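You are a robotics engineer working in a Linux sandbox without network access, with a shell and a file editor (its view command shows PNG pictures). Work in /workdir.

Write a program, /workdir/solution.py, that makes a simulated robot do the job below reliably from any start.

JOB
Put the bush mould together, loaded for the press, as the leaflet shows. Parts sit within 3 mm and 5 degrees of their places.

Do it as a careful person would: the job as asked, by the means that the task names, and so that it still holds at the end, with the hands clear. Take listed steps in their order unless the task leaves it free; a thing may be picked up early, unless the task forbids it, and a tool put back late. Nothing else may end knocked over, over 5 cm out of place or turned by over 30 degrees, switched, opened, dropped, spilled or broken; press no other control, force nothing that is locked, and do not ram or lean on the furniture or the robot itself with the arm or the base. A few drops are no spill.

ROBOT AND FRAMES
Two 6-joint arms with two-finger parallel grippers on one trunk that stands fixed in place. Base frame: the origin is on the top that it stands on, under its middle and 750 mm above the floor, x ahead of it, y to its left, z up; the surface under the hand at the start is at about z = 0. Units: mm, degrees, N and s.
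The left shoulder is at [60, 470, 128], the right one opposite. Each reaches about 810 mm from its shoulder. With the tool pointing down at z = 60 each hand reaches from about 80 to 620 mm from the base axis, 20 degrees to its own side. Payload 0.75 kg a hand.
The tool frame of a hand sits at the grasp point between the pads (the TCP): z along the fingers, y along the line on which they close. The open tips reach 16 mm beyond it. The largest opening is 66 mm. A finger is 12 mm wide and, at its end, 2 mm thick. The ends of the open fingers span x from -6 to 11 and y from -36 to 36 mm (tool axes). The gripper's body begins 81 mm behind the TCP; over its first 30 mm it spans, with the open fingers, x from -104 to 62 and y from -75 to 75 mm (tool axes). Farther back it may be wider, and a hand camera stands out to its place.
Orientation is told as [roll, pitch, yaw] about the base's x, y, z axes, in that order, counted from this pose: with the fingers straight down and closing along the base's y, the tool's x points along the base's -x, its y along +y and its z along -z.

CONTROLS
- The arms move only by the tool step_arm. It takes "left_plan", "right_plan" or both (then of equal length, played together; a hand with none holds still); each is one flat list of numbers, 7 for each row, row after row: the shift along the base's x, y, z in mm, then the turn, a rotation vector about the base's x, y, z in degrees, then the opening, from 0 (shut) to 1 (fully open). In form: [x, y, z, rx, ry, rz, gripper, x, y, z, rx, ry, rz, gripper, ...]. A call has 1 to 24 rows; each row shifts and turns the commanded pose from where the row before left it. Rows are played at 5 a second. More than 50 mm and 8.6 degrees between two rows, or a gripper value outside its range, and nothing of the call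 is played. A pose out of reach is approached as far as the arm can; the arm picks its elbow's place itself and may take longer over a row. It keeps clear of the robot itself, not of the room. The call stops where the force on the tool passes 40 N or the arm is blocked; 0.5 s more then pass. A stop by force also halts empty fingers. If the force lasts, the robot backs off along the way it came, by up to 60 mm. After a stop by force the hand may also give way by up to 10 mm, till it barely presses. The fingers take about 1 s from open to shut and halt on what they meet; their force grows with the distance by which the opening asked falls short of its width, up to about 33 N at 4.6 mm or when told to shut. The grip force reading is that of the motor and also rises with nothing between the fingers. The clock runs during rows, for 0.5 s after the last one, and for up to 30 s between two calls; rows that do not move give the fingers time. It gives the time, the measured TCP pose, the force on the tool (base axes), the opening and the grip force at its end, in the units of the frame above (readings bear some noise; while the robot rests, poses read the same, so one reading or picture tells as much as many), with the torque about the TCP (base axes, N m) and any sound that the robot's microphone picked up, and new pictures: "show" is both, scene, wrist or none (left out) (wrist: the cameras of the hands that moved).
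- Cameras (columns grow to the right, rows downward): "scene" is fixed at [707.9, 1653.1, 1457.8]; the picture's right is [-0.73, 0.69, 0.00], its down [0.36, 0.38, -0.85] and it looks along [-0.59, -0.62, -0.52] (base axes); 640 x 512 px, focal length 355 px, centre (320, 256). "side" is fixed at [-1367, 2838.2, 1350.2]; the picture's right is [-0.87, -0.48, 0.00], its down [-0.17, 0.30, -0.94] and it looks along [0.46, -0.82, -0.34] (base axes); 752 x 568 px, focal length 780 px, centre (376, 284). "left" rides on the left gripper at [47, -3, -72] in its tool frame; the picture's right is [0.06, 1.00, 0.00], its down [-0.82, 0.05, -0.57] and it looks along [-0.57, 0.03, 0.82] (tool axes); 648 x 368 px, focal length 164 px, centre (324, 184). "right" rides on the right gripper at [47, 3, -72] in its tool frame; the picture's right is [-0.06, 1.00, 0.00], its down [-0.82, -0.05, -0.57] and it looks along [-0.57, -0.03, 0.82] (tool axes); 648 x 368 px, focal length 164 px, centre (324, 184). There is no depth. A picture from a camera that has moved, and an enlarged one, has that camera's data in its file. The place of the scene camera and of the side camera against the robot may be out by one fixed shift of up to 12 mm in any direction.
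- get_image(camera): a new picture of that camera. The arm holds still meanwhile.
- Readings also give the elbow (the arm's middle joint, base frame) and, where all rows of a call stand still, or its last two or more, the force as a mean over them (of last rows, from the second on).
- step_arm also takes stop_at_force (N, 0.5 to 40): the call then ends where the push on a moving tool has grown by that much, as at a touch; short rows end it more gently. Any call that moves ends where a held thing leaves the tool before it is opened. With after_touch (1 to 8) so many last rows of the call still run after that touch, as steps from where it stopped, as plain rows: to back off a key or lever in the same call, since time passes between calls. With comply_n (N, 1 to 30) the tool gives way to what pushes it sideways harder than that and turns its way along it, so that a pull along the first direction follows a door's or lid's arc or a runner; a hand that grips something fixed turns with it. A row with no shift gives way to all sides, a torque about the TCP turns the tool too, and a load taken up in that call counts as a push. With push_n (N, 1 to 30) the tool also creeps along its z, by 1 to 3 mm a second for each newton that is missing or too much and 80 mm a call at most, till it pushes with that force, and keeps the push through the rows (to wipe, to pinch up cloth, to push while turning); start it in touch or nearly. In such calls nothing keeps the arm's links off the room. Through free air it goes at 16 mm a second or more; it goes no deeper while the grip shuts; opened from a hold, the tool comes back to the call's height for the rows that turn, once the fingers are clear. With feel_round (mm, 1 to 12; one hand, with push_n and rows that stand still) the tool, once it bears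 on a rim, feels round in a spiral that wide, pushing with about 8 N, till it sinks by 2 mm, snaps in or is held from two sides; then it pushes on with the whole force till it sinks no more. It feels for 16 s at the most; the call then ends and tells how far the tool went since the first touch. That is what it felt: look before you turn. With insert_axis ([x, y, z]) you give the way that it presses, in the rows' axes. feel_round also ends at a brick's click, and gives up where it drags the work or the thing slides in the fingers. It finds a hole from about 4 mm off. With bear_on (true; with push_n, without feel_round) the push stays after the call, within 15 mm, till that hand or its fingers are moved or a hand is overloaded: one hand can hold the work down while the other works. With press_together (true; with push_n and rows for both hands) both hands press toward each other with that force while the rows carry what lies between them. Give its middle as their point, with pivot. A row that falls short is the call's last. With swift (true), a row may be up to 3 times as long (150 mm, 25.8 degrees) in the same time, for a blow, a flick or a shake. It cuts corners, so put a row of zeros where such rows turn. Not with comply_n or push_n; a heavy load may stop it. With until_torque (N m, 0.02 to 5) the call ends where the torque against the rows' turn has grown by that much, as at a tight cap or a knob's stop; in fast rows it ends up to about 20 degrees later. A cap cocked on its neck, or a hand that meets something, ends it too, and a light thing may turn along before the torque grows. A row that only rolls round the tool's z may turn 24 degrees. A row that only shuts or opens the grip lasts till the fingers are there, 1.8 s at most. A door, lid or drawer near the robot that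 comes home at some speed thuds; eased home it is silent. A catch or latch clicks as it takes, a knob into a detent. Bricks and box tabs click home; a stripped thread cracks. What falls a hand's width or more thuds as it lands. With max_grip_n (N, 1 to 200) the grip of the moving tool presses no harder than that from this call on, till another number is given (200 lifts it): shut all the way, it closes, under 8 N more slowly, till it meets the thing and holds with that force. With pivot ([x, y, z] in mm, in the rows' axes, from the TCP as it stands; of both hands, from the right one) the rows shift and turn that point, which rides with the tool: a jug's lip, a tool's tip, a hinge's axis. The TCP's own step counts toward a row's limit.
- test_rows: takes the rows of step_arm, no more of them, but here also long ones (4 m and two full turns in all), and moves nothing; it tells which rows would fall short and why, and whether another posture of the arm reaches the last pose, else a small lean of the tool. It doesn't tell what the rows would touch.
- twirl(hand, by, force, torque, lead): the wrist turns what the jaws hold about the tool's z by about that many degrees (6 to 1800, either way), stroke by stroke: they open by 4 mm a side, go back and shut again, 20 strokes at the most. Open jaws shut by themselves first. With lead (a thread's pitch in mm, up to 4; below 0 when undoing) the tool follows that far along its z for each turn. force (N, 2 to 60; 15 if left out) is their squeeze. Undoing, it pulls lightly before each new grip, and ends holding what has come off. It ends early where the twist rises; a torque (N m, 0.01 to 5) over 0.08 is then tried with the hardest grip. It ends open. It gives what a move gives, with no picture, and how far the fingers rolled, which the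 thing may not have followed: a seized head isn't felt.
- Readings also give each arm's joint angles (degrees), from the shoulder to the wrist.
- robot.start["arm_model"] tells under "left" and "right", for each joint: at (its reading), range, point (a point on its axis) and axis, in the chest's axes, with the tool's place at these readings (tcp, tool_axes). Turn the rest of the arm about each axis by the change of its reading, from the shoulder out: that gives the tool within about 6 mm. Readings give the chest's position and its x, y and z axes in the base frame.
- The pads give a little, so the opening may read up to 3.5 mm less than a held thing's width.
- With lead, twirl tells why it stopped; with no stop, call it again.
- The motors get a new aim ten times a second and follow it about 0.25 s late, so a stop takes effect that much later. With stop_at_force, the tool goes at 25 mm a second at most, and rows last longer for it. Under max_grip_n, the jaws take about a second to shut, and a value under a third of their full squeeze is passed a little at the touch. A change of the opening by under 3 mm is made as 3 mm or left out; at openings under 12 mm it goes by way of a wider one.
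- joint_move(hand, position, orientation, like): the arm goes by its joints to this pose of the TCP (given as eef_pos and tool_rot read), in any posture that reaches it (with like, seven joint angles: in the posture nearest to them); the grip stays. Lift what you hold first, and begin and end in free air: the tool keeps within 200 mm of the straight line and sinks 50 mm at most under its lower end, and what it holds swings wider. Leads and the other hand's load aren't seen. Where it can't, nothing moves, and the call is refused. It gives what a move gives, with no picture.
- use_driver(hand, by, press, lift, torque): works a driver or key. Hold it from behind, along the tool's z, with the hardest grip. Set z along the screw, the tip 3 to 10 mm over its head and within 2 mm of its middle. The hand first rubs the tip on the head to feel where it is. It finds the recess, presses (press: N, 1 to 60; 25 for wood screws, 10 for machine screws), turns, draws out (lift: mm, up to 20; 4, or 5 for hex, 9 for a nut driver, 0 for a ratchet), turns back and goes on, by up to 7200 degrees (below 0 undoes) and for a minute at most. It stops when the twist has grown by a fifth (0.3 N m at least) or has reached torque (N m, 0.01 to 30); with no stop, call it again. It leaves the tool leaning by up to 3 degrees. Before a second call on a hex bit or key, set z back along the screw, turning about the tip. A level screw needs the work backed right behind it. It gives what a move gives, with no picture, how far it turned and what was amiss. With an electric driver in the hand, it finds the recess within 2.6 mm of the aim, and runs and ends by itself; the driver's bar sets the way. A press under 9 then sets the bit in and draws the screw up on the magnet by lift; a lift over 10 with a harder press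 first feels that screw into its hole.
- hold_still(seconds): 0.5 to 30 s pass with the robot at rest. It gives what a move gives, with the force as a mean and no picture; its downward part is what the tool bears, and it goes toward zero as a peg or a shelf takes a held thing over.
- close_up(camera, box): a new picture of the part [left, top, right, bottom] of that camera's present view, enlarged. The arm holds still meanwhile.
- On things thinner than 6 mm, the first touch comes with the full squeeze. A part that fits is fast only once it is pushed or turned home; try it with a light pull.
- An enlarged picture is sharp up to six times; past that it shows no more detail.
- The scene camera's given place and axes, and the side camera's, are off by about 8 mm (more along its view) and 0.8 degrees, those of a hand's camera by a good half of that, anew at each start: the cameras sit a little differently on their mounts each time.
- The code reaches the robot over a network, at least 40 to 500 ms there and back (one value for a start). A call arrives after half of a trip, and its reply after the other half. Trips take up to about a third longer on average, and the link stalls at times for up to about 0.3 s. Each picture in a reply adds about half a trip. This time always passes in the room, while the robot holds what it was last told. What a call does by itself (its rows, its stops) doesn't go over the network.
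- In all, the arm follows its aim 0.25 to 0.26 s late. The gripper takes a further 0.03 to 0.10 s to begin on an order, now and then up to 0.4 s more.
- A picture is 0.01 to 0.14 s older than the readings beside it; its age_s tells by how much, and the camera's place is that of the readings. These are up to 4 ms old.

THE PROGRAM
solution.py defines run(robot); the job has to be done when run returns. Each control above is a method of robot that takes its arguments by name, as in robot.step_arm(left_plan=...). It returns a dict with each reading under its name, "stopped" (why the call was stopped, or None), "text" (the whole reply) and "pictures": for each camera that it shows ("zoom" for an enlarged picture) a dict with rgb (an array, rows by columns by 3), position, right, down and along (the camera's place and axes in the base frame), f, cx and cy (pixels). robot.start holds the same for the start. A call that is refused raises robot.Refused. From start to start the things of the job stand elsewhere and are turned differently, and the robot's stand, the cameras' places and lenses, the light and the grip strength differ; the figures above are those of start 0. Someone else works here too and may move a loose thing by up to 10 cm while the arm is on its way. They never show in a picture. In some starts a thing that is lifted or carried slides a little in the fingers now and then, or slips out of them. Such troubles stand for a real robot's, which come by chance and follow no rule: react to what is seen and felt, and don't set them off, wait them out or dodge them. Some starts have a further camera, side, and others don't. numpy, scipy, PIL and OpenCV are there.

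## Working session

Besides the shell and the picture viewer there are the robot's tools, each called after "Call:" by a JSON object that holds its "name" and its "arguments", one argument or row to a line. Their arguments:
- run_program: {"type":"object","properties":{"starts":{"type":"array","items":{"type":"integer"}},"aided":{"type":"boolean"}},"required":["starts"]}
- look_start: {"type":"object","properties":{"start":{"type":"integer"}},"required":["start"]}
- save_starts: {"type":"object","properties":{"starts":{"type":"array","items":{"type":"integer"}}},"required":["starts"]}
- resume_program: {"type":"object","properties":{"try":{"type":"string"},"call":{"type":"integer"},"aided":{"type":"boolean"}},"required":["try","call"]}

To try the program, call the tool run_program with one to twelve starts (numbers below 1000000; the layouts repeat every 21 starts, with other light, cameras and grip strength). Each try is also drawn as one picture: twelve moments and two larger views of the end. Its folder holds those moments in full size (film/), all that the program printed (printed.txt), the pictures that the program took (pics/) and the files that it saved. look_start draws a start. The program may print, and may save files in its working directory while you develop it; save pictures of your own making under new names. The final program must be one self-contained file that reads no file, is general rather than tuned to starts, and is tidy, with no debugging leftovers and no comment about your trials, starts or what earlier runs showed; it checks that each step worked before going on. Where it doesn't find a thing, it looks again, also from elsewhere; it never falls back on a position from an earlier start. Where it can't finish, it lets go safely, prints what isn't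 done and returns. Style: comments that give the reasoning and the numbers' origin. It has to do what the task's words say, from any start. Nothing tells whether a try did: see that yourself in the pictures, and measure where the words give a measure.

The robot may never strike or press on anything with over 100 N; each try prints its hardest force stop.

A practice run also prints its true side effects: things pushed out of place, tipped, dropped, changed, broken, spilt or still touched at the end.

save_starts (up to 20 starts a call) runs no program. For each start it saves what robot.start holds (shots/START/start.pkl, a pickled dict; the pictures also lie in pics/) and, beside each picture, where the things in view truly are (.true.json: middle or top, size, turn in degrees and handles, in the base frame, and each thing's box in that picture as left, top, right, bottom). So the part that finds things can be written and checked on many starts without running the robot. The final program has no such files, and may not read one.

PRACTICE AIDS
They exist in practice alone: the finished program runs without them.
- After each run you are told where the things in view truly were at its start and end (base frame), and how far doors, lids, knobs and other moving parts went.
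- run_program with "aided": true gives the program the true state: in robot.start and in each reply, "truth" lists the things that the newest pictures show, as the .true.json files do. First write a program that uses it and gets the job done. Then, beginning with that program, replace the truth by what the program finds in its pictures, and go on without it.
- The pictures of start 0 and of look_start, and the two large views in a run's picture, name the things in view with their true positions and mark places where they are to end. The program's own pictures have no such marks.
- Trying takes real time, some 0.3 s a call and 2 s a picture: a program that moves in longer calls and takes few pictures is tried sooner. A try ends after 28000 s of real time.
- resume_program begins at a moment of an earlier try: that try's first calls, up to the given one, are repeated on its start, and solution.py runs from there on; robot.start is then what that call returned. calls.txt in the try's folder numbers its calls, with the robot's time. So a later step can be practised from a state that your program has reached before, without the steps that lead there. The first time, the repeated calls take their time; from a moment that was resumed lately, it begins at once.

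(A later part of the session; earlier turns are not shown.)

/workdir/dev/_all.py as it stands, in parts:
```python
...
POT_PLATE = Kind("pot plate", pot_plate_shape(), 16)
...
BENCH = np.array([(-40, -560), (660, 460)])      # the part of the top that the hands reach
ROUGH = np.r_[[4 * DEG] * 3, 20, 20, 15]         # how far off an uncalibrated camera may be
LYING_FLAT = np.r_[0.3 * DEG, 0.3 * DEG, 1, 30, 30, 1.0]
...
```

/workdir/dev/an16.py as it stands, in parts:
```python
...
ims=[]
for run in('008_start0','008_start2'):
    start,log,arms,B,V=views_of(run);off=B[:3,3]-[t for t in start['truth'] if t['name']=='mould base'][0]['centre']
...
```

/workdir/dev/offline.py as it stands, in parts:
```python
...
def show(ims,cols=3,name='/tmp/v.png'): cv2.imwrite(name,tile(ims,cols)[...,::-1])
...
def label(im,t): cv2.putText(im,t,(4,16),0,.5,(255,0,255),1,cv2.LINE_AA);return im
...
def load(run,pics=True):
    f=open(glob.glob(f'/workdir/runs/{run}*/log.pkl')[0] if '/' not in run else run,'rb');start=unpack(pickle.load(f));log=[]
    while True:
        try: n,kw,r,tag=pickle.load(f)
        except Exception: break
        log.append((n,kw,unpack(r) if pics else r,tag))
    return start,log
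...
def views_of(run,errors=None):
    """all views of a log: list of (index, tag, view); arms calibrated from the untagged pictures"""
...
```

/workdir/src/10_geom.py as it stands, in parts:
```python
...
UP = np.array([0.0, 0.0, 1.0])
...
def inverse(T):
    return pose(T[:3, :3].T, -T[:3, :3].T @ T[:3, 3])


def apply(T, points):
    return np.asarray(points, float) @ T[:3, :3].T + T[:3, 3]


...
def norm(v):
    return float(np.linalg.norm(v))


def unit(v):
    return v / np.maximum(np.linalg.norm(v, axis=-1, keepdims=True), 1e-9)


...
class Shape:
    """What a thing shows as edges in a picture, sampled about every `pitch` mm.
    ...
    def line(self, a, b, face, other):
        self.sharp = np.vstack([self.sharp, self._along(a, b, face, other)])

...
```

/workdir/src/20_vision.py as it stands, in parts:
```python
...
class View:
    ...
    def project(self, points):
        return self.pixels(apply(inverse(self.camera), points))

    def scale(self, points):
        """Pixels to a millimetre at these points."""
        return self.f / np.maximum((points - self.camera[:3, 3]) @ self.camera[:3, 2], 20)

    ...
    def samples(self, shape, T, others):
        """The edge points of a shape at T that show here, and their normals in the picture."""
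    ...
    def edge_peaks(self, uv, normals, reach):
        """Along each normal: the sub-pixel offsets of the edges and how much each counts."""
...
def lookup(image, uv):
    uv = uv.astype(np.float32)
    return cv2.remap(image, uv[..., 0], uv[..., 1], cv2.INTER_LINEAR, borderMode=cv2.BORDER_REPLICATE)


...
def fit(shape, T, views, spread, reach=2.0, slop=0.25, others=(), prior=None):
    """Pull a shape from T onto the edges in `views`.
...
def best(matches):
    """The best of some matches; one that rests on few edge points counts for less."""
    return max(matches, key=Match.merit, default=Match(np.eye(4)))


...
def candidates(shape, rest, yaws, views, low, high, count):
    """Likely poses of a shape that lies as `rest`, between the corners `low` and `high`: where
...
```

```bash
cd /workdir && cat src/35_room.py src/40_bench.py; cat dev/rec.py dev/offline.py dev/t3.py dev/tail_collect.py
```

```text
# ---------------------------------------------------------------- clearances and ways

FAR = 25.0          # clearances aren't told beyond this
TALLEST = 100.0     # the guide pins; what a hand keeps above until the bench has been seen


def hand_solids(tool, opening):
    return [(FINGER, tool @ frame) for frame in finger_frames(opening)] + [(s, tool) for s in HAND]


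def solids_of(bodies):
    return [(solid, body.T) for body in bodies for solid in body.shape.solids]


class Obstacles:
    """Solids that stand still, over a floor."""

    def __init__(self, solids, floor=0.0):
        self.solids, self.floor = [(s, inverse(T), apply(T, s.corners)) for s, T in solids], floor
        self.middles = np.array([apply(T, s.middle) for s, T in solids]).reshape(-1, 3)
        self.radii = np.array([s.radius for s, _ in solids])

    def clearance(self, moving, over_floor=0.0):
        """Two convex bodies meet with an edge of one or a corner of the other."""
        least = FAR
        for solid, T in moving:
            points, middle = apply(T, solid.points), apply(T, solid.middle)
            least = min(least, points[:, 2].min() - self.floor + over_floor)
            for i in np.nonzero(np.linalg.norm(self.middles - middle, axis=1) - self.radii - solid.radius < least)[0]:
                other, back, corners = self.solids[i]
                if other.distance(apply(back, middle)) - solid.radius < least:
                    least = min(least, other.distance(apply(back, points)).min(),
                                solid.distance(apply(inverse(T), corners)).min())
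        return least


def way(arm, start, goal, room):
    """Corners of a joint move that keeps `room(q)` mm clear: direct, else higher or nearer.

    Lifting at the shoulder and bending the elbow never leave the reach; the wrist makes up
    for both, so the tool keeps its lean.
    """
    def bent(q, lift, bend):
        change = np.array([0, -lift - 0.6 * bend, bend, 0, lift - 0.4 * bend, 0]) * DEG
        return np.clip(q + change, *arm.limits)

    def least(corners):
        path = arm.timed(corners, 12, start)
        return min(room(q) for q in path)

    needed, ways = min(14.0, room(start) - 1.5, room(goal) - 1.5), []
    for bend, lift in itertools.product((0, 25, 50), (0, 5, 10, 16, 24)):
        corners = [bent(start, lift, 0), bent(0.8 * start + 0.2 * goal, lift, bend),
                   bent(0.2 * start + 0.8 * goal, lift, bend), bent(goal, lift, 0), goal]
        ways.append((least(corners), corners))
        if ways[-1][0] >= needed:
            break
    clear, corners = max(ways, key=lambda w: w[0])
    if clear < min(needed, 4):
        raise Trouble("the %s arm finds no free way" % arm.name)
    return corners


# ---------------------------------------------------------------- the bench

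BENCH = np.array([(-40, -560), (660, 460)])      # the part of the top that the hands reach
ROUGH = np.r_[[4 * DEG] * 3, 20, 20, 15]         # how far off an uncalibrated camera may be
LYING_FLAT = np.r_[0.3 * DEG, 0.3 * DEG, 1, 30, 30, 1.0]
PACE = 32       # mm a row between places: brisk, yet the lagging joints cut corners by little


class Bench:
    """Both arms and what is known to stand where."""

    def __init__(self, robot):
        self.robot = robot
        self.arms = [Arm(robot, "left"), Arm(robot, "right")]
        self.bodies, self.floor = [], TALLEST
        self.base, self.sightings, self.fingertips = None, [], []

    # -- getting about

    def travel(self, arm, T):
        goal = arm.solve(T)
        if goal is None:
            raise Trouble("a pose is out of the %s arm's reach" % arm.name)
        obstacles = Obstacles(solids_of(self.bodies), self.floor)
        corners = way(arm, arm.q, goal, lambda q: obstacles.clearance(hand_solids(arm.tool(q), arm.opening)))
        stopped = arm.follow(arm.timed(corners, PACE), rest=3)
        if stopped:
            raise Trouble("the %s arm was stopped on its way: %s" % (arm.name, stopped))

    def park(self, arm):
        self.travel(arm, pose(attitude(0, 0), (230, arm.side * 350, 220)))

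    # -- calibration

    def sight_base(self, arm, view, low, high):
        """Find the base in a whole picture, then measure it in an enlarged one."""
        starts = candidates(BASE.shape, BASE.rest, np.pi, [view], low, high, 4)
        rough = best(fit(BASE.shape, T, [view], ROUGH, 6) for T in starts)
        if rough.merit() < 0.55:
            return None
        view = arm.picture(apply(rough.T, BASE.shape.corners()))
        match = best(fit(BASE.shape, rough.T, [view], ROUGH, reach) for reach in (1.5, 3, 6))
        return (view, match) if match.merit() > 0.65 else None

    def measure_fingertips(self, arm):
        shape = fingertips_shape(arm.opening)
        view = arm.picture(apply(arm.tool(), shape.sharp[:, 0]), 10)
        starts = [view.tool @ pose(p=shift) for shift in itertools.product((-4, 0, 4), (-4, 0, 4), (-4, 4))]
        match = best(fit(shape, T, [view], np.r_[[0.5 * DEG] * 3, 5, 5, 5], 3, 0.2, None, view.tool) for T in starts)
        print("tips", arm.name, round(match.score, 2), (inverse(view.tool) @ match.T)[:3, 3].round(1))
        if match.score > 0.72:
            self.fingertips.append(sighting(view, match))

    def look_out(self, arm):
        """Poses from which the camera sees its side of the bench strip by strip, near to far."""
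        for x, lean in ((90, 0), (230, 0), (370, 0), (390, 25)):
            yield pose(attitude(0, lean * DEG), (x, arm.side * 200, 200))

    def calibrate(self):
        for arm in self.arms:
            arm.reset_aim()
            self.park(arm)
        for arm in self.arms:
            for x in (260, 120, 390):
                self.travel(arm, pose(attitude(0, 0), (x, arm.side * 60, 220)))
                found = self.sight_base(arm, arm.picture(), *BENCH)
                if found:
                    break
            else:
                raise Trouble("the %s hand's camera doesn't find the mould base" % arm.name)
            if self.base is None:
                self.base = flat(*found[1].T[:2, 3], BASE.height / 2, yaw_of(found[1].T))
            self.sightings.append(sighting(*found))
            self.measure_fingertips(arm)
            self.base, misfit = calibrate(self.arms, self.sightings, self.fingertips, self.base)
            outward = np.arctan2(*(self.base[:3, 3] - arm.shoulder)[1::-1])
            for yaw, lean, distance, beyond in ((70, 0, 230, -70), (0, 12, 210, -30), (-80, 0, 230, -70),
                                                (-35, 30, 230, 0), (35, 35, 290, 0), (0, 20, 270, -70)):
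                R = attitude(outward + yaw * DEG, lean * DEG)
                target = self.base[:3, 3] + beyond * np.array([np.cos(outward), np.sin(outward), 0])
                T = pose(R, target - R @ (arm.mount[:3, 3] + distance * np.array([-0.1, 0, 1])))
                if arm.solve(T) is None:
                    print("unreachable", arm.name, yaw, lean)
                    continue
                self.travel(arm, T)
                view = arm.picture(apply(self.base, BASE.shape.corners()), 20)
                starts = candidates(BASE.shape, BASE.rest, np.pi, [view], self.base[:2, 3] - 30, self.base[:2, 3] + 30, 2)
                match = best(fit(BASE.shape, T, [view], ROUGH, reach) for T in starts + [self.base] for reach in (2, 5))
                print("sight", arm.name, yaw, lean, round(match.score, 2), match.count, (gap(match.T, self.base)[3:]).round(1))
                if match.merit() > 0.5:
                    self.sightings.append(sighting(view, match))
                    self.base, misfit = calibrate(self.arms, self.sightings, self.fingertips, self.base)
            self.measure_fingertips(arm)
            self.park(arm)
        self.base, misfit = calibrate(self.arms, self.sightings, self.fingertips, self.base)
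        print("misfit", misfit.round(1))

    def survey(self):
        views = []
        for arm in self.arms:
            for T in self.look_out(arm):
                self.travel(arm, T)
                half = np.array([WIDTH, HEIGHT]) / 4
                views += [arm.enlarged(half * (i, 1) + (shift, 0), half) for i, shift in ((1, 12), (3, -12))]
            self.park(arm)
        return views


# ================================================================ dev only
import pickle, time, traceback, os
np.set_printoptions(precision=2, suppress=True, linewidth=200)
class Recorder:
    """logs every call; pictures are kept as png bytes"""
    def __init__(s, robot):
        s._r = robot; s.start = robot.start; s.Refused = robot.Refused; s.log = []; s.truth = robot.start.get('truth'); s.tag = ''
        s.f = open('log.pkl', 'wb'); pickle.dump(s.pack(robot.start), s.f)
    def pack(s, r):
        r = dict(r)
        if r.get('pictures'):
            r['pictures'] = {k: dict(v, rgb=cv2.imencode('.png', np.asarray(v['rgb']))[1]) for k, v in r['pictures'].items()}
        return r
    def __getattr__(s, name):
        def call(**kw):
            r = getattr(s._r, name)(**kw)
            s.last = r; s.log.append(name)
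            if r.get('truth') is not None: s.truth = r['truth']
            pickle.dump((name, kw, s.pack(r), s.tag), s.f); s.f.flush()
            return r
        return call
# load the sources as one module for offline work
import glob,pickle,sys,time,os
_src=''.join(open(f).read() for f in sorted(glob.glob('/workdir/src/[0-8]*.py')))
exec(compile(_src,'/workdir/dev/_all.py','exec'))
open('/workdir/dev/_all.py','w').write(_src)
np.set_printoptions(precision=2,suppress=True,linewidth=200)
class FakeRobot:
    def __init__(s,start): s.start=start
def tile(ims,cols):
    ims=list(ims)
    while len(ims)%cols: ims.append(np.zeros_like(ims[0]))
    return np.vstack([np.hstack(ims[i:i+cols]) for i in range(0,len(ims),cols)])
def show(ims,cols=3,name='/tmp/v.png'): cv2.imwrite(name,tile(ims,cols)[...,::-1])
def draw(view,shape,T,others=(),im=None,col=None):
    im=view.rgb.copy() if im is None else im
    P,uv,n=view.samples(shape,T,others)
    if len(P)==0: return im
    off,st=view.edge_peaks(uv,n,3);w=(st*np.exp(-.5*off**2)).max(1)
    for p,k in zip(uv,w):
        if 0<=p[0]<647 and 0<=p[1]<367: cv2.circle(im,(int(round(p[0])),int(round(p[1]))),1,col or ((0,255,0) if k>.4 else (255,0,0)),-1)
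    return im
def label(im,t): cv2.putText(im,t,(4,16),0,.5,(255,0,255),1,cv2.LINE_AA);return im
def unpack(r):
    if r.get('pictures'):
        r['pictures']={k:dict(v,rgb=cv2.imdecode(v['rgb'],1)) for k,v in r['pictures'].items()}
    return r
def load(run,pics=True):
    f=open(glob.glob(f'/workdir/runs/{run}*/log.pkl')[0] if '/' not in run else run,'rb');start=unpack(pickle.load(f));log=[]
    while True:
        try: n,kw,r,tag=pickle.load(f)
        except Exception: break
        log.append((n,kw,unpack(r) if pics else r,tag))
    return start,log
class Replay:
    class Refused(Exception): pass
    def __init__(s,run): s.start,s.log=load(run);s.i=0
    def __getattr__(s,name):
        def call(**kw):
            n,k,r,tag=s.log[s.i]
            if n!=name: raise RuntimeError(f'replay diverged at {s.i}: {name} vs {n}')
            s.i+=1;s.last=r;return r
        return call
def views_of(run,errors=None):
    """all views of a log: list of (index, tag, view); arms calibrated from the untagged pictures"""
    start,log=load(run);rb=FakeRobot(start);arms={n:Arm(rb,n) for n in('left','right')};V=[]
    for i,(n,kw,r,tag) in enumerate(log):
        if 'left_eef_pos' in r:
            for a in arms.values():
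                if a.name+'_plan' in kw or kw.get('hand')==a.name: a.read(r)
        elif n in('close_up','get_image'):
            v=View(arms[kw['camera']],list(r['pictures'].values())[0]);v.truth=r.get('truth');V.append((i,tag,v))
    cache=f'/workdir/dev/cal_{run}.pkl'
    if not os.path.exists(cache):
        B=None;S=[];F=[]
        for i,tag,v in V:
            if tag: break
            v.update()
            if v.f<170: 
                m=best(fit(BASE.shape,T,[v],ROUGH,6) for T in candidates(BASE.shape,BASE.rest,np.pi,[v],*BENCH,4));guess=m.T
                if B is None and m.merit()>.55: B=flat(*m.T[:2,3],12,yaw_of(m.T))
                continue
            if v.free.mean()<.75 and abs(v.centre[0]-324)<30 and v.centre[1]>100 and v.centre[1]<270:
                sh=fingertips_shape(v.opening)
                m=best(fit(sh,v.tool@pose(p=d),[v],np.r_[[0.5*DEG]*3,5,5,5],3,.2,None,v.tool) for d in itertools.product((-4,0,4),(-4,0,4),(-4,4)))
                if m.score>.72: F.append(sighting(v,m));continue
            m=best(fit(BASE.shape,T,[v],ROUGH,k) for T in candidates(BASE.shape,BASE.rest,np.pi,[v],B[:2,3]-30,B[:2,3]+30,2)+[B] for k in(2,5))
            if m.merit()>.6:
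                m.T=m.T if m.T[:3,0]@B[:3,0]>0 else m.T@flat(0,0,0,np.pi)
                S.append(sighting(v,m));B,mis=calibrate(list(arms.values()),S,F,B)
        B,mis=calibrate(list(arms.values()),S,F,B);print(run,len(S),len(F),mis)
        pickle.dump((B,[a.errors for a in arms.values()]),open(cache,'wb'))
    B,E=pickle.load(open(cache,'rb'))
    for a,e in zip(arms.values(),E): a.set_errors(e)
    for _,_,v in V: v.update()
    return start,log,arms,B,V
from offline import *
def truths(start,log):
    th={}
    for r in [start]+[e[2] for e in log]:
        for t in r.get('truth') or []: th[(t['name'],tuple(t['centre']))]=t
    return list(th.values())
if __name__=='__main__':
  for run in sys.argv[1:]:
    start,log,arms,B,V=views_of(run);tr=truths(start,log);tb=[t for t in tr if t['name']=='mould base'][0]
    dy=wrap(yaw_of(B)-tb['yaw']*DEG,np.pi);toT=flat(*tb['centre'][:2])@flat(0,0,0,-dy)@flat(*-B[:2,3])
    vs=[v for i,tag,v in V if tag=='survey'];bodies=[Body(BASE,B)];print(run,sorted(set(t['name'] for t in tr)))
    for k,n in((BLOCK,1),(CAVITY_PLATE,1),(POT_PLATE,1),(PLUNGER_PLATE,1),(GUIDE_PIN,2),(SHELL,3),(CHARGE,2),(TUBE,3),(CORE_PIN,3)):
        t0=time.time();rest=flat(0,0,49.5) if k is GUIDE_PIN else k.rest
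        C=candidates(k.shape,rest,0 if k.is_round else np.pi,vs,*BENCH,n+(12 if k.length<100 else 4));t1=time.time();M=[]
        for r,T in enumerate(C):
            if k is not GUIDE_PIN and Obstacles(solids_of(bodies)).clearance([(k.shape.solids[0],T)],9)<-4: continue
            m=fit(k.shape,T,vs,LYING_FLAT,2.5,.7,bodies);m.rank=r;M.append(m)
        M.sort(key=lambda m:-m.merit());print(' ',k.name,'%.1f %.1f'%(t1-t0,time.time()-t1))
        for m in M[:n+2]:
            p=apply(toT,m.T[:3,3]);near=min(tr,key=lambda t:norm(p[:2]-t['centre'][:2]));d=norm(p[:2]-near['centre'][:2])
            tint=np.vstack([v.tints(k.shape,m.T,bodies) for v in vs])
            print('     #%d %.2f n=%d'%(m.rank,m.merit(),m.count),p.round(0),np.median(tint,0) if len(tint) else '',near['name'] if d<25 else '-','%.1f'%d if d<25 else '')
        bodies+=[Body(k,m.T) for m in M[:n]]
    ims=[]
    for v in vs:
        im=v.rgb.copy()
        for b in bodies: draw(v,b.shape,b.T,[o for o in bodies if o is not b],im)
        ims.append(im[::-1,::-1])
    show([ims[i] for i in(7,6,15,14,5,4,13,12,3,2,11,10,1,0,9,8)],4,f'/tmp/s_{run}.png')
def run(robot):
    robot = Recorder(robot); t0 = time.time()
    b = Bench(robot); truth = robot.start['truth']
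    b.calibrate(); print('t', time.time() - t0, len(robot.log), b.base[:3, 3], yaw_of(b.base) / DEG, [t for t in truth if t['name'] == 'mould base'])
    for a in b.arms: print(a.errors / np.r_[[DEG]*9,1,1,1,[DEG]*3,1,1,1], (a.band / DEG).T)
    robot.tag = 'survey'
    b.survey(); print('t', time.time() - t0, len(robot.log))
    # close-ups for the dimensions
    for name in ('mould base', 'cavity plate', 'pot plate', 'plunger plate', 'guide pin', 'core pin', 'inner tube', 'outer shell', 'rubber charge'):
        c = [t for t in truth if t['name'] == name and t['centre'][0] < 440]
        if not c: continue
        t = c[0]; a = b.arms[0 if t['centre'][1] > 0 else 1]; p = np.array(t['centre']); L, W, H = t['size']
        Tb = flat(*p, t['yaw'] * DEG); robot.tag = name
        out = np.arctan2(*(p - a.shoulder)[1::-1])
        for yaw, lean in ((0, 0), (-60, 25), (60, 25), (0, 50)):
            R = attitude(out + yaw * DEG, lean * DEG)
            for d in range(150, 400, 10):
                T = pose(R, p - R @ (a.mount[:3, 3] + d * np.array([-0.15, 0, 1])))
                if Obstacles([], 108).clearance(hand_solids(T, 66)) > 0: break
            if a.solve(T) is None: continue
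            b.travel(a, T)
            print(name, 'miss', gap(T, a.tool()) / np.r_[[DEG]*3, 1, 1, 1])
            a.picture(apply(Tb, list(itertools.product((-L/2, L/2), (-W/2, W/2), (-H/2, H/2)))), 8)
            if L > 100:
                for x in (-70, 70): a.picture(apply(Tb, list(itertools.product((x-30, x+30), (-20, 20), (H/2,)))), 3)
        n = len(robot.log); m = a.settle(shifted(T, (0, 0, 20))); print('settle', m, len(robot.log) - n)
        b.park(a)
    print('t', time.time() - t0, len(robot.log))
```

View /tmp/s_008_start0.png

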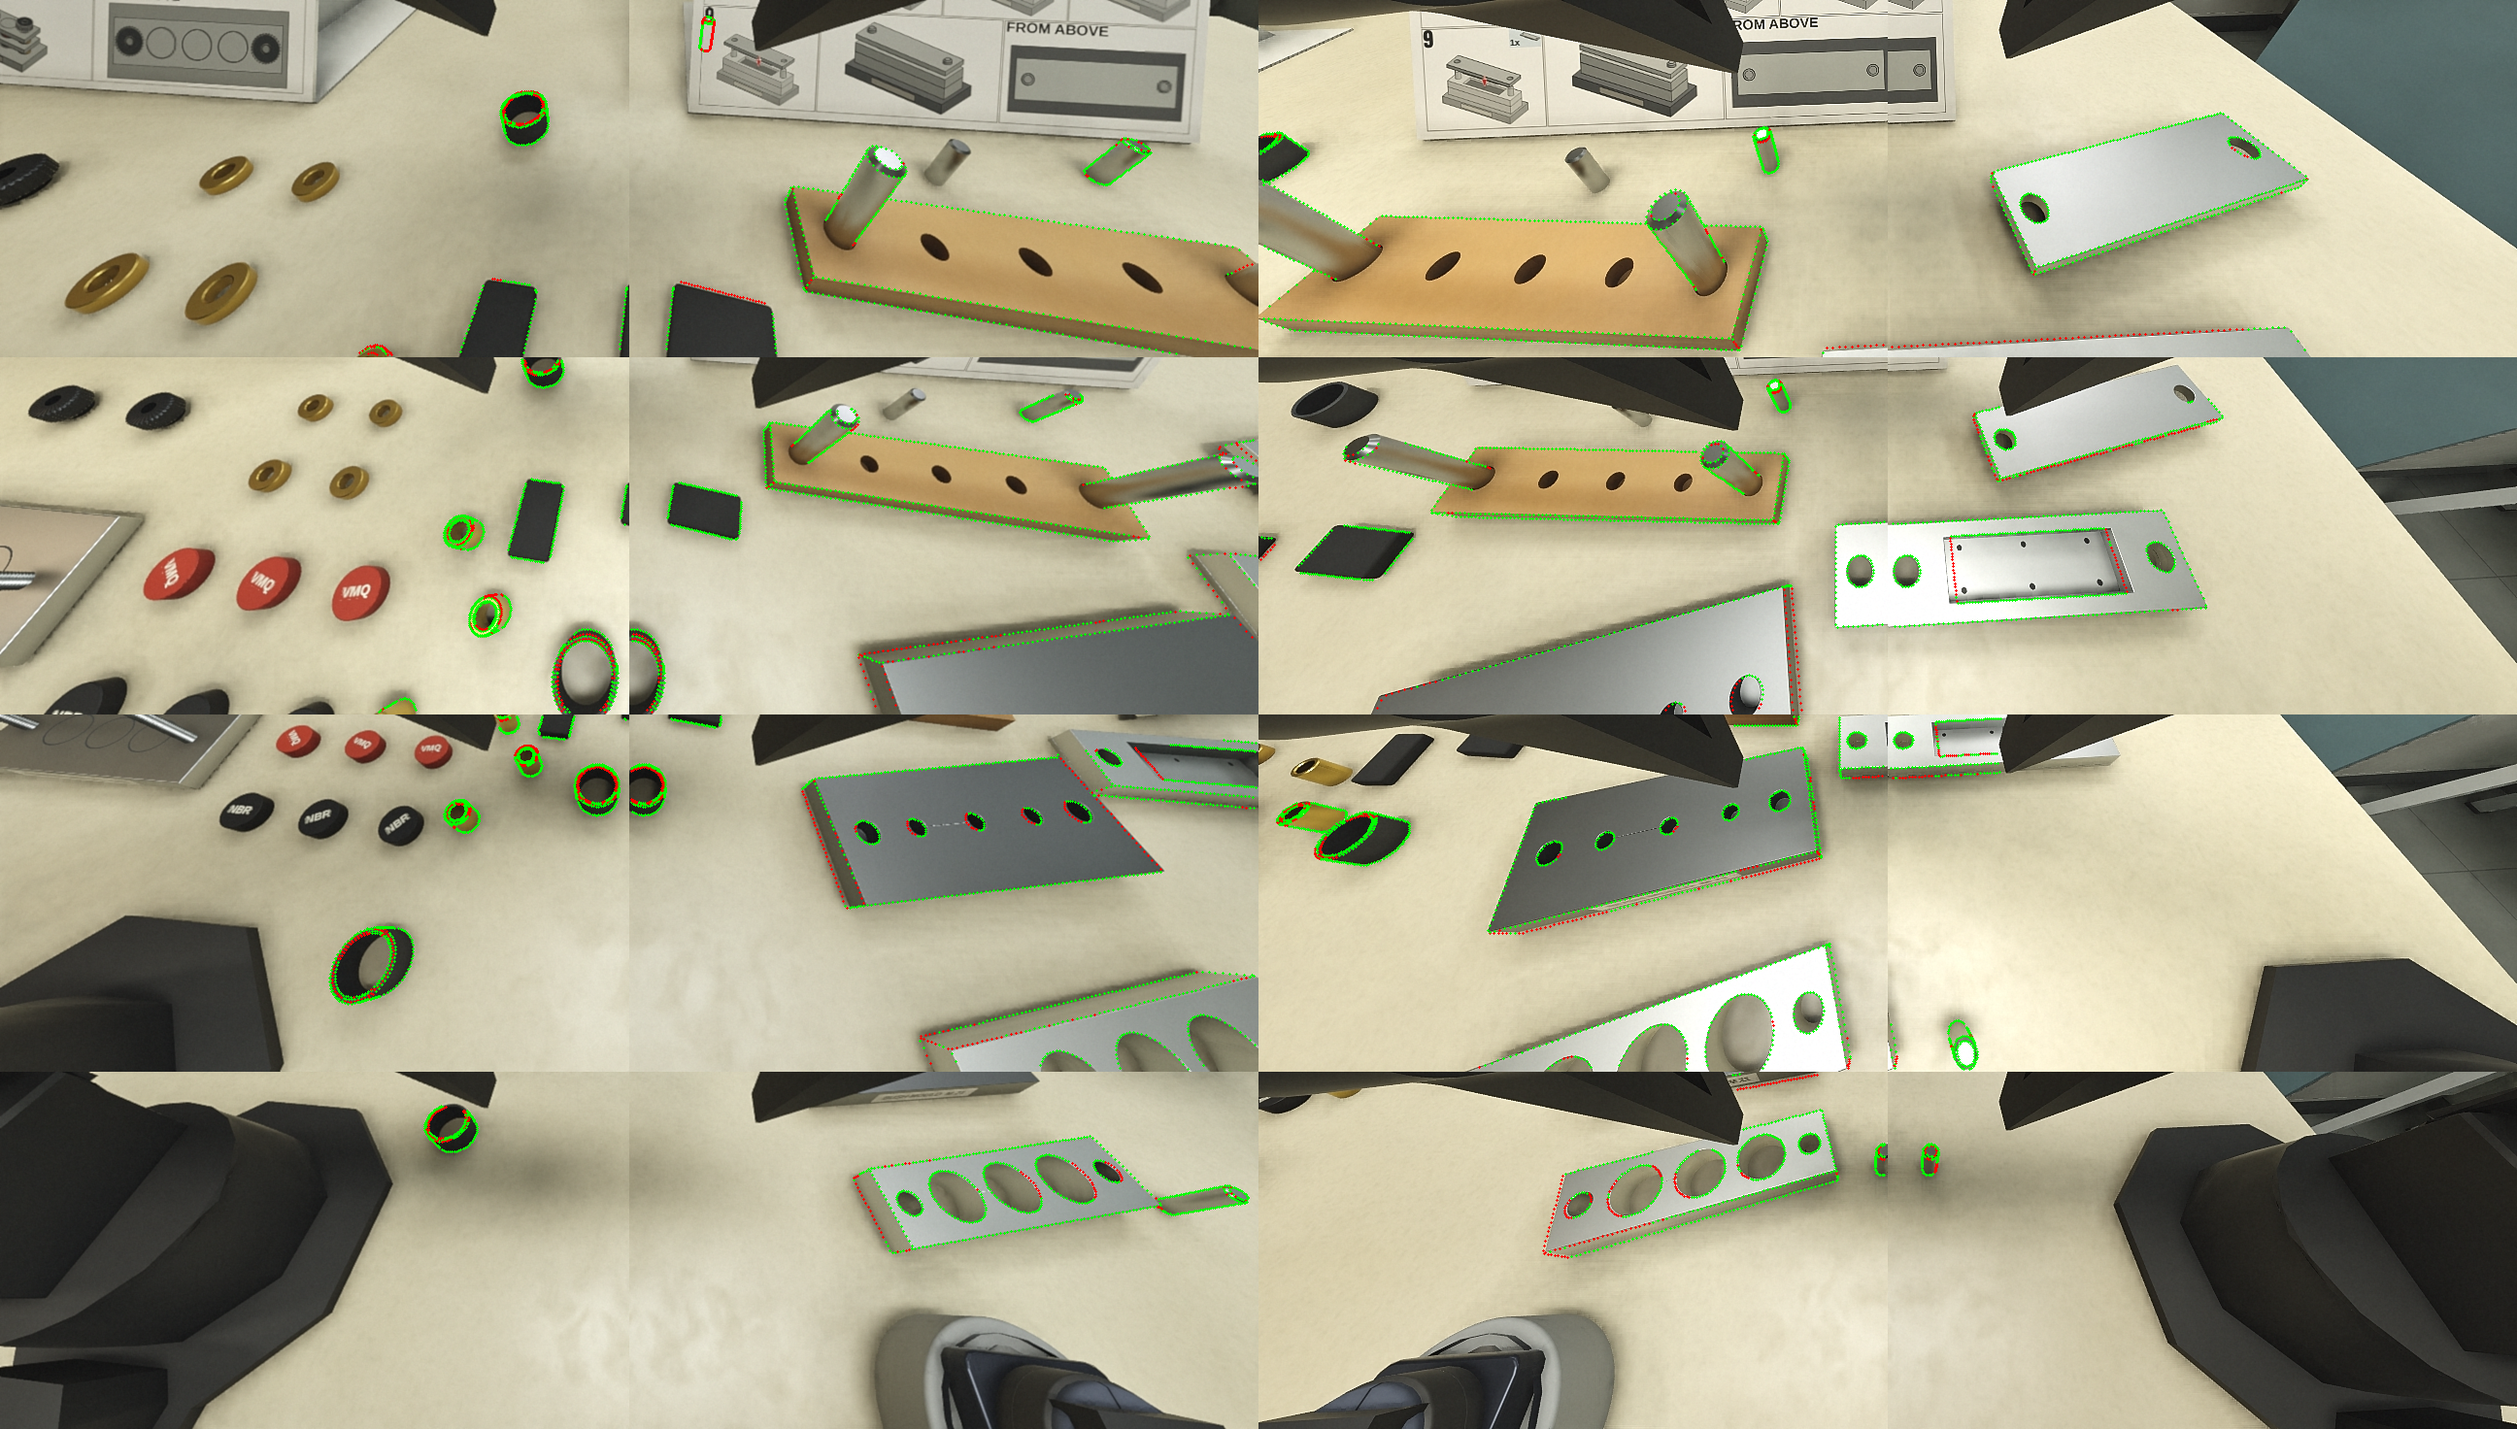

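View /workdir/start0/pics/000_scene.png

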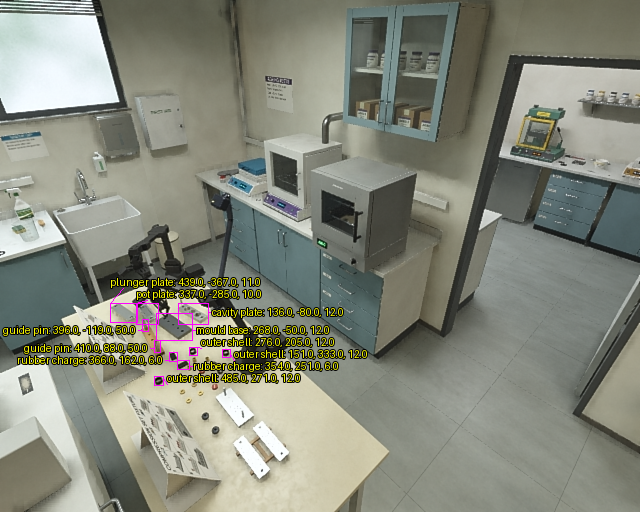

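```bash
cd /workdir && cat tools/lay.py tools/mont.py; ls shots/3 shots/3/pics; cat shots/3/pics/*scene.true.json | head -c 3000
```

```text
import json,glob,pickle,numpy as np,cv2
col={'mould base':(90,90,90),'guide pin':(255,0,0),'core pin':(255,0,255),'inner tube':(0,180,220),'outer shell':(0,0,0),'cavity plate':(0,160,0),'pot plate':(200,120,0),'plunger plate':(0,0,255),'rubber charge':(60,60,120)}
tiles=[]
for s in range(20):
    th={}
    for f in glob.glob(f'shots/{s}/pics/*.true.json'):
        for t in json.load(open(f))['things']: th[(t['name'],tuple(t['centre']))]=t
    im=np.full((340,480,3),255,np.uint8)
    P=lambda x,y:(int(240-y*0.42),int(310-x*0.42))
    for t in th.values():
        c=t['centre'];sz=t['size'];a=np.radians(t['yaw'])
        k=col.get(t['name'],(180,180,180))
        if sz[0]==sz[1]: cv2.circle(im,P(*c[:2]),max(2,int(sz[0]*.21)),k,-1)
        else:
            pts=[P(c[0]+i*sz[0]/2*np.cos(a)-j*sz[1]/2*np.sin(a),c[1]+i*sz[0]/2*np.sin(a)+j*sz[1]/2*np.cos(a)) for i,j in((1,1),(1,-1),(-1,-1),(-1,1))]
            cv2.polylines(im,[np.array(pts)],True,k,2)
    d=pickle.load(open(f'shots/{s}/start.pkl','rb'))
    for h in('left','right'):
        p=d['arm_model'][h]['point'][0]
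        cv2.circle(im,P(p[0],p[1]),20,(150,150,150),1)
        cv2.drawMarker(im,P(*d[h+'_eef_pos'][:2]),(0,0,0))
    cv2.drawMarker(im,P(0,0),(0,0,255))
    cv2.putText(im,str(s)+' n=%d'%len(th),(5,20),0,.6,(0,0,0),1); cv2.rectangle(im,(0,0),(479,339),(0,0,0))
    tiles.append(im)
    print(s,d['left_eef_pos'],d['left_tool_rot'],d['right_eef_pos'],d['right_tool_rot'],d['chest position'],d['arm_model']['left']['point'][0],[ (k,v['f']) for k,v in d['pictures'].items()], d['pictures']['scene']['position'])
cv2.imwrite('/tmp/v.png',np.vstack([np.hstack(tiles[i*4:i*4+4]) for i in range(5)]))
import sys
from PIL import Image, ImageDraw
# usage: mont.py out cols [rot] files...
out=sys.argv[1]; cols=int(sys.argv[2]); fs=sys.argv[3:]
rot=False; sc=1.0
while fs[0].startswith('-'):
    if fs[0]=='-r': rot=True
    elif fs[0].startswith('-s'): sc=float(fs[0][2:])
    fs=fs[1:]
ims=[Image.open(f).convert('RGB') for f in fs]
if rot: ims=[i.rotate(180) for i in ims]
if sc!=1: ims=[i.resize((int(i.width*sc),int(i.height*sc)),Image.LANCZOS) for i in ims]
w=max(i.width for i in ims);h=max(i.height for i in ims)
rows=(len(ims)+cols-1)//cols
W=Image.new('RGB',(w*cols,h*rows))
for k,(i,f) in enumerate(zip(ims,fs)):
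    W.paste(i,((k%cols)*w,(k//cols)*h))
    ImageDraw.Draw(W).text(((k%cols)*w+3,(k//cols)*h+3),'/'.join(f.split('/')[-3:]),fill=(255,0,255))
W.save(out)
shots/3:
pics
start.pkl

shots/3/pics:
000_left.json
000_left.png
000_left.true.json
000_right.json
000_right.png
000_right.true.json
000_scene.json
000_scene.png
000_scene.true.json
000_side.json
000_side.png
000_side.true.json
{"time_s": 0.0, "things": [{"name": "mould base", "centre": [307.0, -39.0, 12.0], "size": [220.0, 90.0, 24.0], "yaw": -80.0, "tilt": 0, "foot_top_z": [0.0, 24.0], "box": [236, 183, 346, 253]}, {"name": "guide pin", "centre": [415.0, 74.0, 50.0], "size": [16.0, 16.0, 87.0], "yaw": -90.0, "tilt": 0, "foot_top_z": [6.0, 93.0], "box": [222, 161, 237, 188]}, {"name": "guide pin", "centre": [415.0, -134.0, 50.0], "size": [16.0, 16.0, 87.0], "yaw": -90.0, "tilt": 0, "foot_top_z": [6.0, 93.0], "box": [319, 144, 327, 172]}, {"name": "core pin", "centre": [278.0, 242.0, 20.0], "size": [12.0, 12.0, 40.0], "yaw": -14.0, "tilt": 0, "foot_top_z": [0.0, 41.0], "box": [151, 246, 165, 259]}, {"name": "inner tube", "centre": [395.0, 128.0, 12.0], "size": [19.0, 19.0, 24.0], "yaw": 54.0, "tilt": 0, "foot_top_z": [0.0, 24.0], "box": [205, 192, 217, 205]}, {"name": "outer shell", "centre": [324.0, 161.0, 12.0], "size": [36.0, 36.0, 24.0], "yaw": 5.0, "tilt": 0, "foot_top_z": [0.0, 24.0], "box": [189, 218, 209, 237]}, {"name": "core pin", "centre": [280.0, 150.0, 20.0], "size": [12.0, 12.0, 40.0], "yaw": -66.0, "tilt": 0, "foot_top_z": [0.0, 41.0], "box": [198, 235, 210, 249]}, {"name": "inner tube", "centre": [389.0, 200.0, 12.0], "size": [19.0, 19.0, 24.0], "yaw": 102.0, "tilt": 0, "foot_top_z": [0.0, 24.0], "box": [173, 200, 185, 213]}, {"name": "outer shell", "centre": [141.0, 4.0, 12.0], "size": [36.0, 36.0, 24.0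], "yaw": -147.0, "tilt": 0, "foot_top_z": [0.0, 24.0], "box": [276, 280, 296, 301]}, {"name": "core pin", "centre": [80.0, -8.0, 20.0], "size": [12.0, 12.0, 40.0], "yaw": -7.0, "tilt": 0, "foot_top_z": [0.0, 41.0], "box": [294, 312, 302, 324]}, {"name": "inner tube", "centre": [470.0, 18.0, 12.0], "size": [19.0, 19.0, 24.0], "yaw": 174.0, "tilt": 0, "foot_top_z": [0.0, 24.0], "box": [250, 159, 260, 171]}, {"name": "outer shell", "centre": [193.0, 147.0, 12.0], "size": [36.0, 36.0, 24.0], "yaw": 12.0, "tilt": 0, "foot_top_z": [0.0, 24.0], "box": [199, 271, 221, 292]}, {"name": "cavity plate", "centre": [130.0, -224.0, 12.0], "size": [204.0, 56.0, 24.0], "yaw": -175.0, "tilt": 0, "foot_top_z": [0.0, 24.0], "box": [366, 224, 436, 325]}, {"name": "pot plate", "centre": [338.0, -404.0, 10.0], "size": [204.0, 56.0, 20.0], "yaw": 88.0, "tilt": 0, "foot_top_z": [0.0, 20.0], "box": [396, 158, 489, 196]}, {"name": "rubber charge", "centre": [347.0, 287.0, 6.0], "size": [52.0, 29.0, 12.0], "yaw": 108.0, "tilt": 0, "foot_top_z": [0.0, 12.0], "box": [125, 221, 154, 243]}, {"name": "rubber charge", "centre": [185.0, 77.0, 6.0], "size": [52.0, 29.0, 12.0], "yaw": 50.0, "tilt": 0, "foot_top_z": [0.0, 12.0], "box": [232, 268, 261, 291]}]}
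```

```bash
cd /workdir && cat > dev/an17.py <<'EOF'
from offline import *
# pot length, from close-ups; trunk / arm base outline from survey
for run in ('008_start0','008_start2'):
    start,log,arms,B,V=views_of(run)
    vs=[v for i,tag,v in V if tag=='pot plate'];sv=[v for i,tag,v in V if tag=='survey']
    m=best(fit(POT_PLATE.shape,T,sv,LYING_FLAT,2.5,.7) for T in candidates(POT_PLATE.shape,POT_PLATE.rest,np.pi,sv,*BENCH,4))
    for v in vs[::3]:
        mm=fit(POT_PLATE.shape,m.T,[v],ROUGH,3,.25);out=[]
        for ax,lo,hi in((0,50,64),(1,14,23)):
          for s in(1,-1):
            sc=[]
            for d in np.arange(lo,hi,.2):
                sh=Shape(1.5)
                if ax==0: sh.line((s*d,-14,10),(s*d,14,10),UP,UP)
                else: sh.line((-45,s*d,10),(45,s*d,10),UP,UP)
                P,uv,n=v.samples(sh,mm.T,())
                if len(P)==0: sc.append(0);continue
                o,st=v.edge_peaks(uv,n,2);sc.append((st*np.exp(-.5*(o/.5)**2)).max(1).mean())
            out.append((round(lo+.2*np.argmax(sc),1),round(max(sc),2)))
        print(run,round(mm.score,2),out)
    print(arms['left'].points[:2],arms['right'].points[:2])
    # top view mosaic at z=0
    if run=='008_start0':
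        x,y=np.meshgrid(np.arange(700,-200,-1.),np.arange(700,-700,-1.),indexing='ij');G=np.dstack([x,y,0*x]);tot=np.zeros(x.shape+(3,));W=np.zeros(x.shape)
        for v in sv:
            uv=v.project(G).astype(np.float32);w=cv2.remap(v.free,uv[...,0],uv[...,1],0)*(v.scale(G)*np.abs(unit(G-v.camera[:3,3])[...,2])**2)*(apply(inverse(v.camera),G)[...,2]>30)
            im=lookup(v.rgb,uv);k=w>W;tot[k]=im[k];W[k]=w[k]
        tot=tot.astype(np.uint8).copy()
        for a in range(-100,700,100): cv2.line(tot,(0,700-a),(1400,700-a),(255,0,0),1);cv2.putText(tot,str(a),(2,698-a),0,.4,(255,0,0))
        for a in range(-600,700,100): cv2.line(tot,(700-a,0),(700-a,900),(255,0,0),1);cv2.putText(tot,str(a),(702-a,12),0,.4,(255,0,0))
        cv2.imwrite('/tmp/v.png',tot[...,::-1])
EOF
python3 dev/an17.py
```

```text
008_start0 0.84 [(np.float64(54.6), np.float64(0.98)), (np.float64(55.0), np.float64(0.96)), (np.float64(18.6), np.float64(0.93)), (np.float64(18.6), np.float64(0.94))]
008_start0 0.82 [(np.float64(59.0), np.float64(0.91)), (np.float64(59.8), np.float64(0.99)), (np.float64(18.8), np.float64(0.91)), (np.float64(18.4), np.float64(0.98))]
008_start0 0.77 [(np.float64(60.6), np.float64(0.94)), (np.float64(55.4), np.float64(0.97)), (np.float64(18.6), np.float64(0.89)), (np.float64(18.8), np.float64(0.94))]
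[[ 60.29 469.89  79.9 ]
 [ 60.29 469.89 127.9 ]] [[  60.11 -470.11   79.9 ]
 [  60.11 -470.11  127.9 ]]
008_start2 0.77 [(np.float64(60.8), np.float64(0.99)), (np.float64(57.8), np.float64(0.94)), (np.float64(18.6), np.float64(0.86)), (np.float64(18.4), np.float64(0.94))]
008_start2 0.73 [(np.float64(59.6), np.float64(0.93)), (np.float64(59.0), np.float64(0.98)), (np.float64(18.8), np.float64(0.86)), (np.float64(18.2), np.float64(0.95))]
008_start2 0.67 [(np.float64(60.8), np.float64(0.98)), (np.float64(55.2), np.float64(0.74)), (np.float64(18.4), np.float64(0.84)), (np.float64(18.6), np.float64(0.76))]
[[ 60.09 469.79  80.1 ]
 [ 60.09 469.79 128.1 ]] [[  59.91 -470.21   80.1 ]
 [  59.91 -470.21  128.1 ]]
```

View /tmp/v.png

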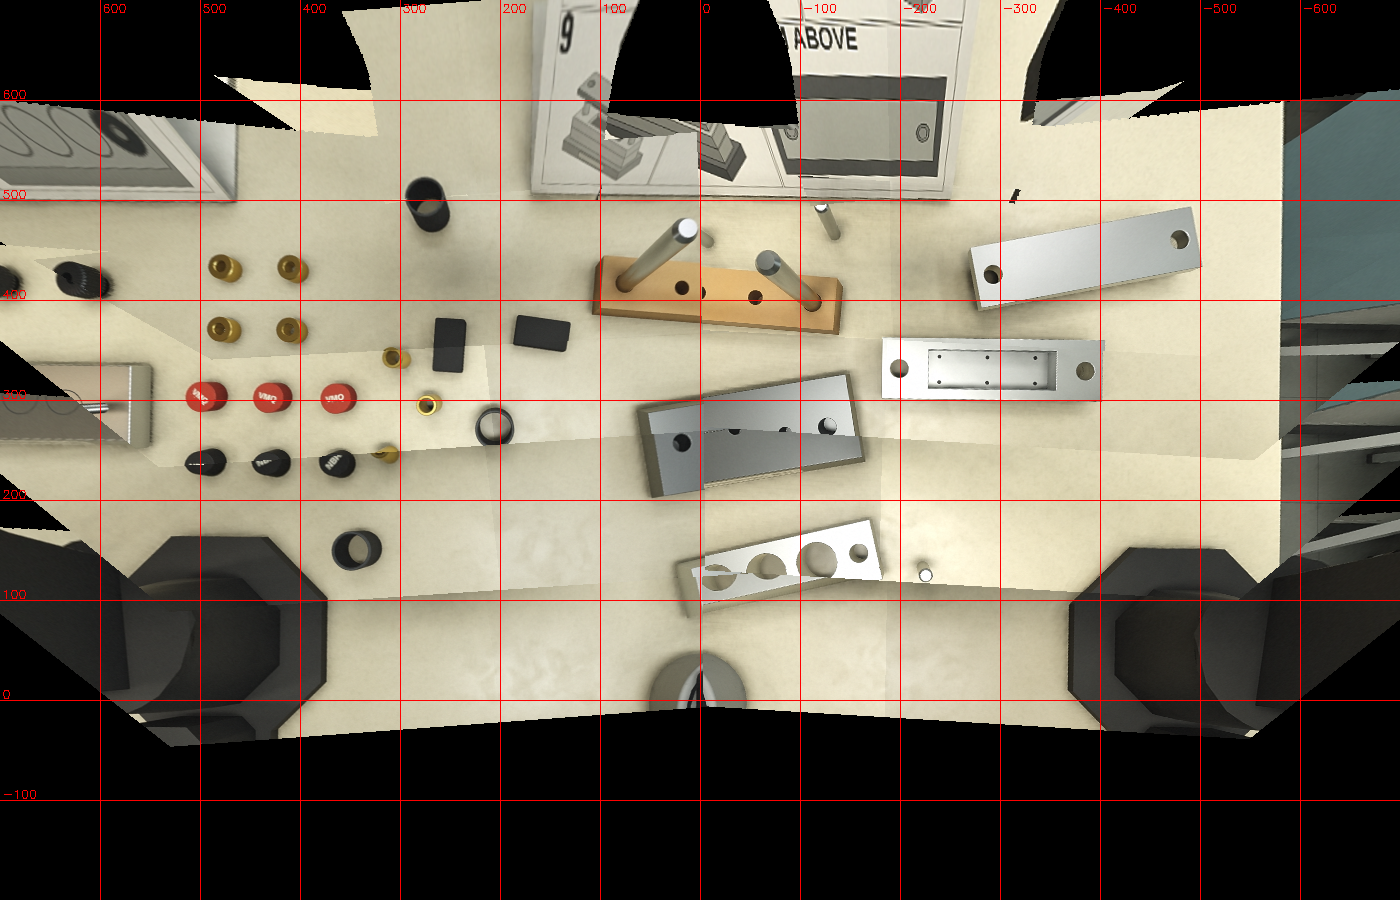

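```bash
cd /workdir && cat > dev/an18.py <<'EOF'
from offline import *
import json
ims=[]
for s in range(20):
    d=pickle.load(open(f'/workdir/shots/{s}/start.pkl','rb'))
    for k in ('scene','side'):
        if k not in d['pictures']: continue
        p=d['pictures'][k];R=np.array([p['right'],p['down'],p['along']]);c=np.array(p['position'])
        pr=lambda P:(lambda L:L[...,:2]/L[...,2:]*p['f']+(p['cx'],p['cy']))((np.array(P,float)-c)@R.T)
        sc=p['f']/norm(c-(0,0,200))
        ims.append((sc,s,k,p,pr([(0,0,z) for z in range(0,700,100)]),pr((0,0,300))))
ims.sort(key=lambda e:-e[0]);out=[]
for sc,s,k,p,pts,m in ims[:8]:
    h=420*sc;f=300/h
    M=np.array([[f,0,200-f*m[0]],[0,f,300-f*m[1]]]);im=cv2.warpAffine(np.asarray(p['rgb']),M,(400,600),flags=cv2.INTER_CUBIC)
    for q in pts: cv2.circle(im,tuple((M@np.r_[q,1]).astype(int).tolist()),2,(255,0,0),-1)
    out.append(label(im,f'{s} {k} {np.round(p["position"])}'))
show(out,4)
EOF
python3 dev/an18.py
```

```text
(no output)
```

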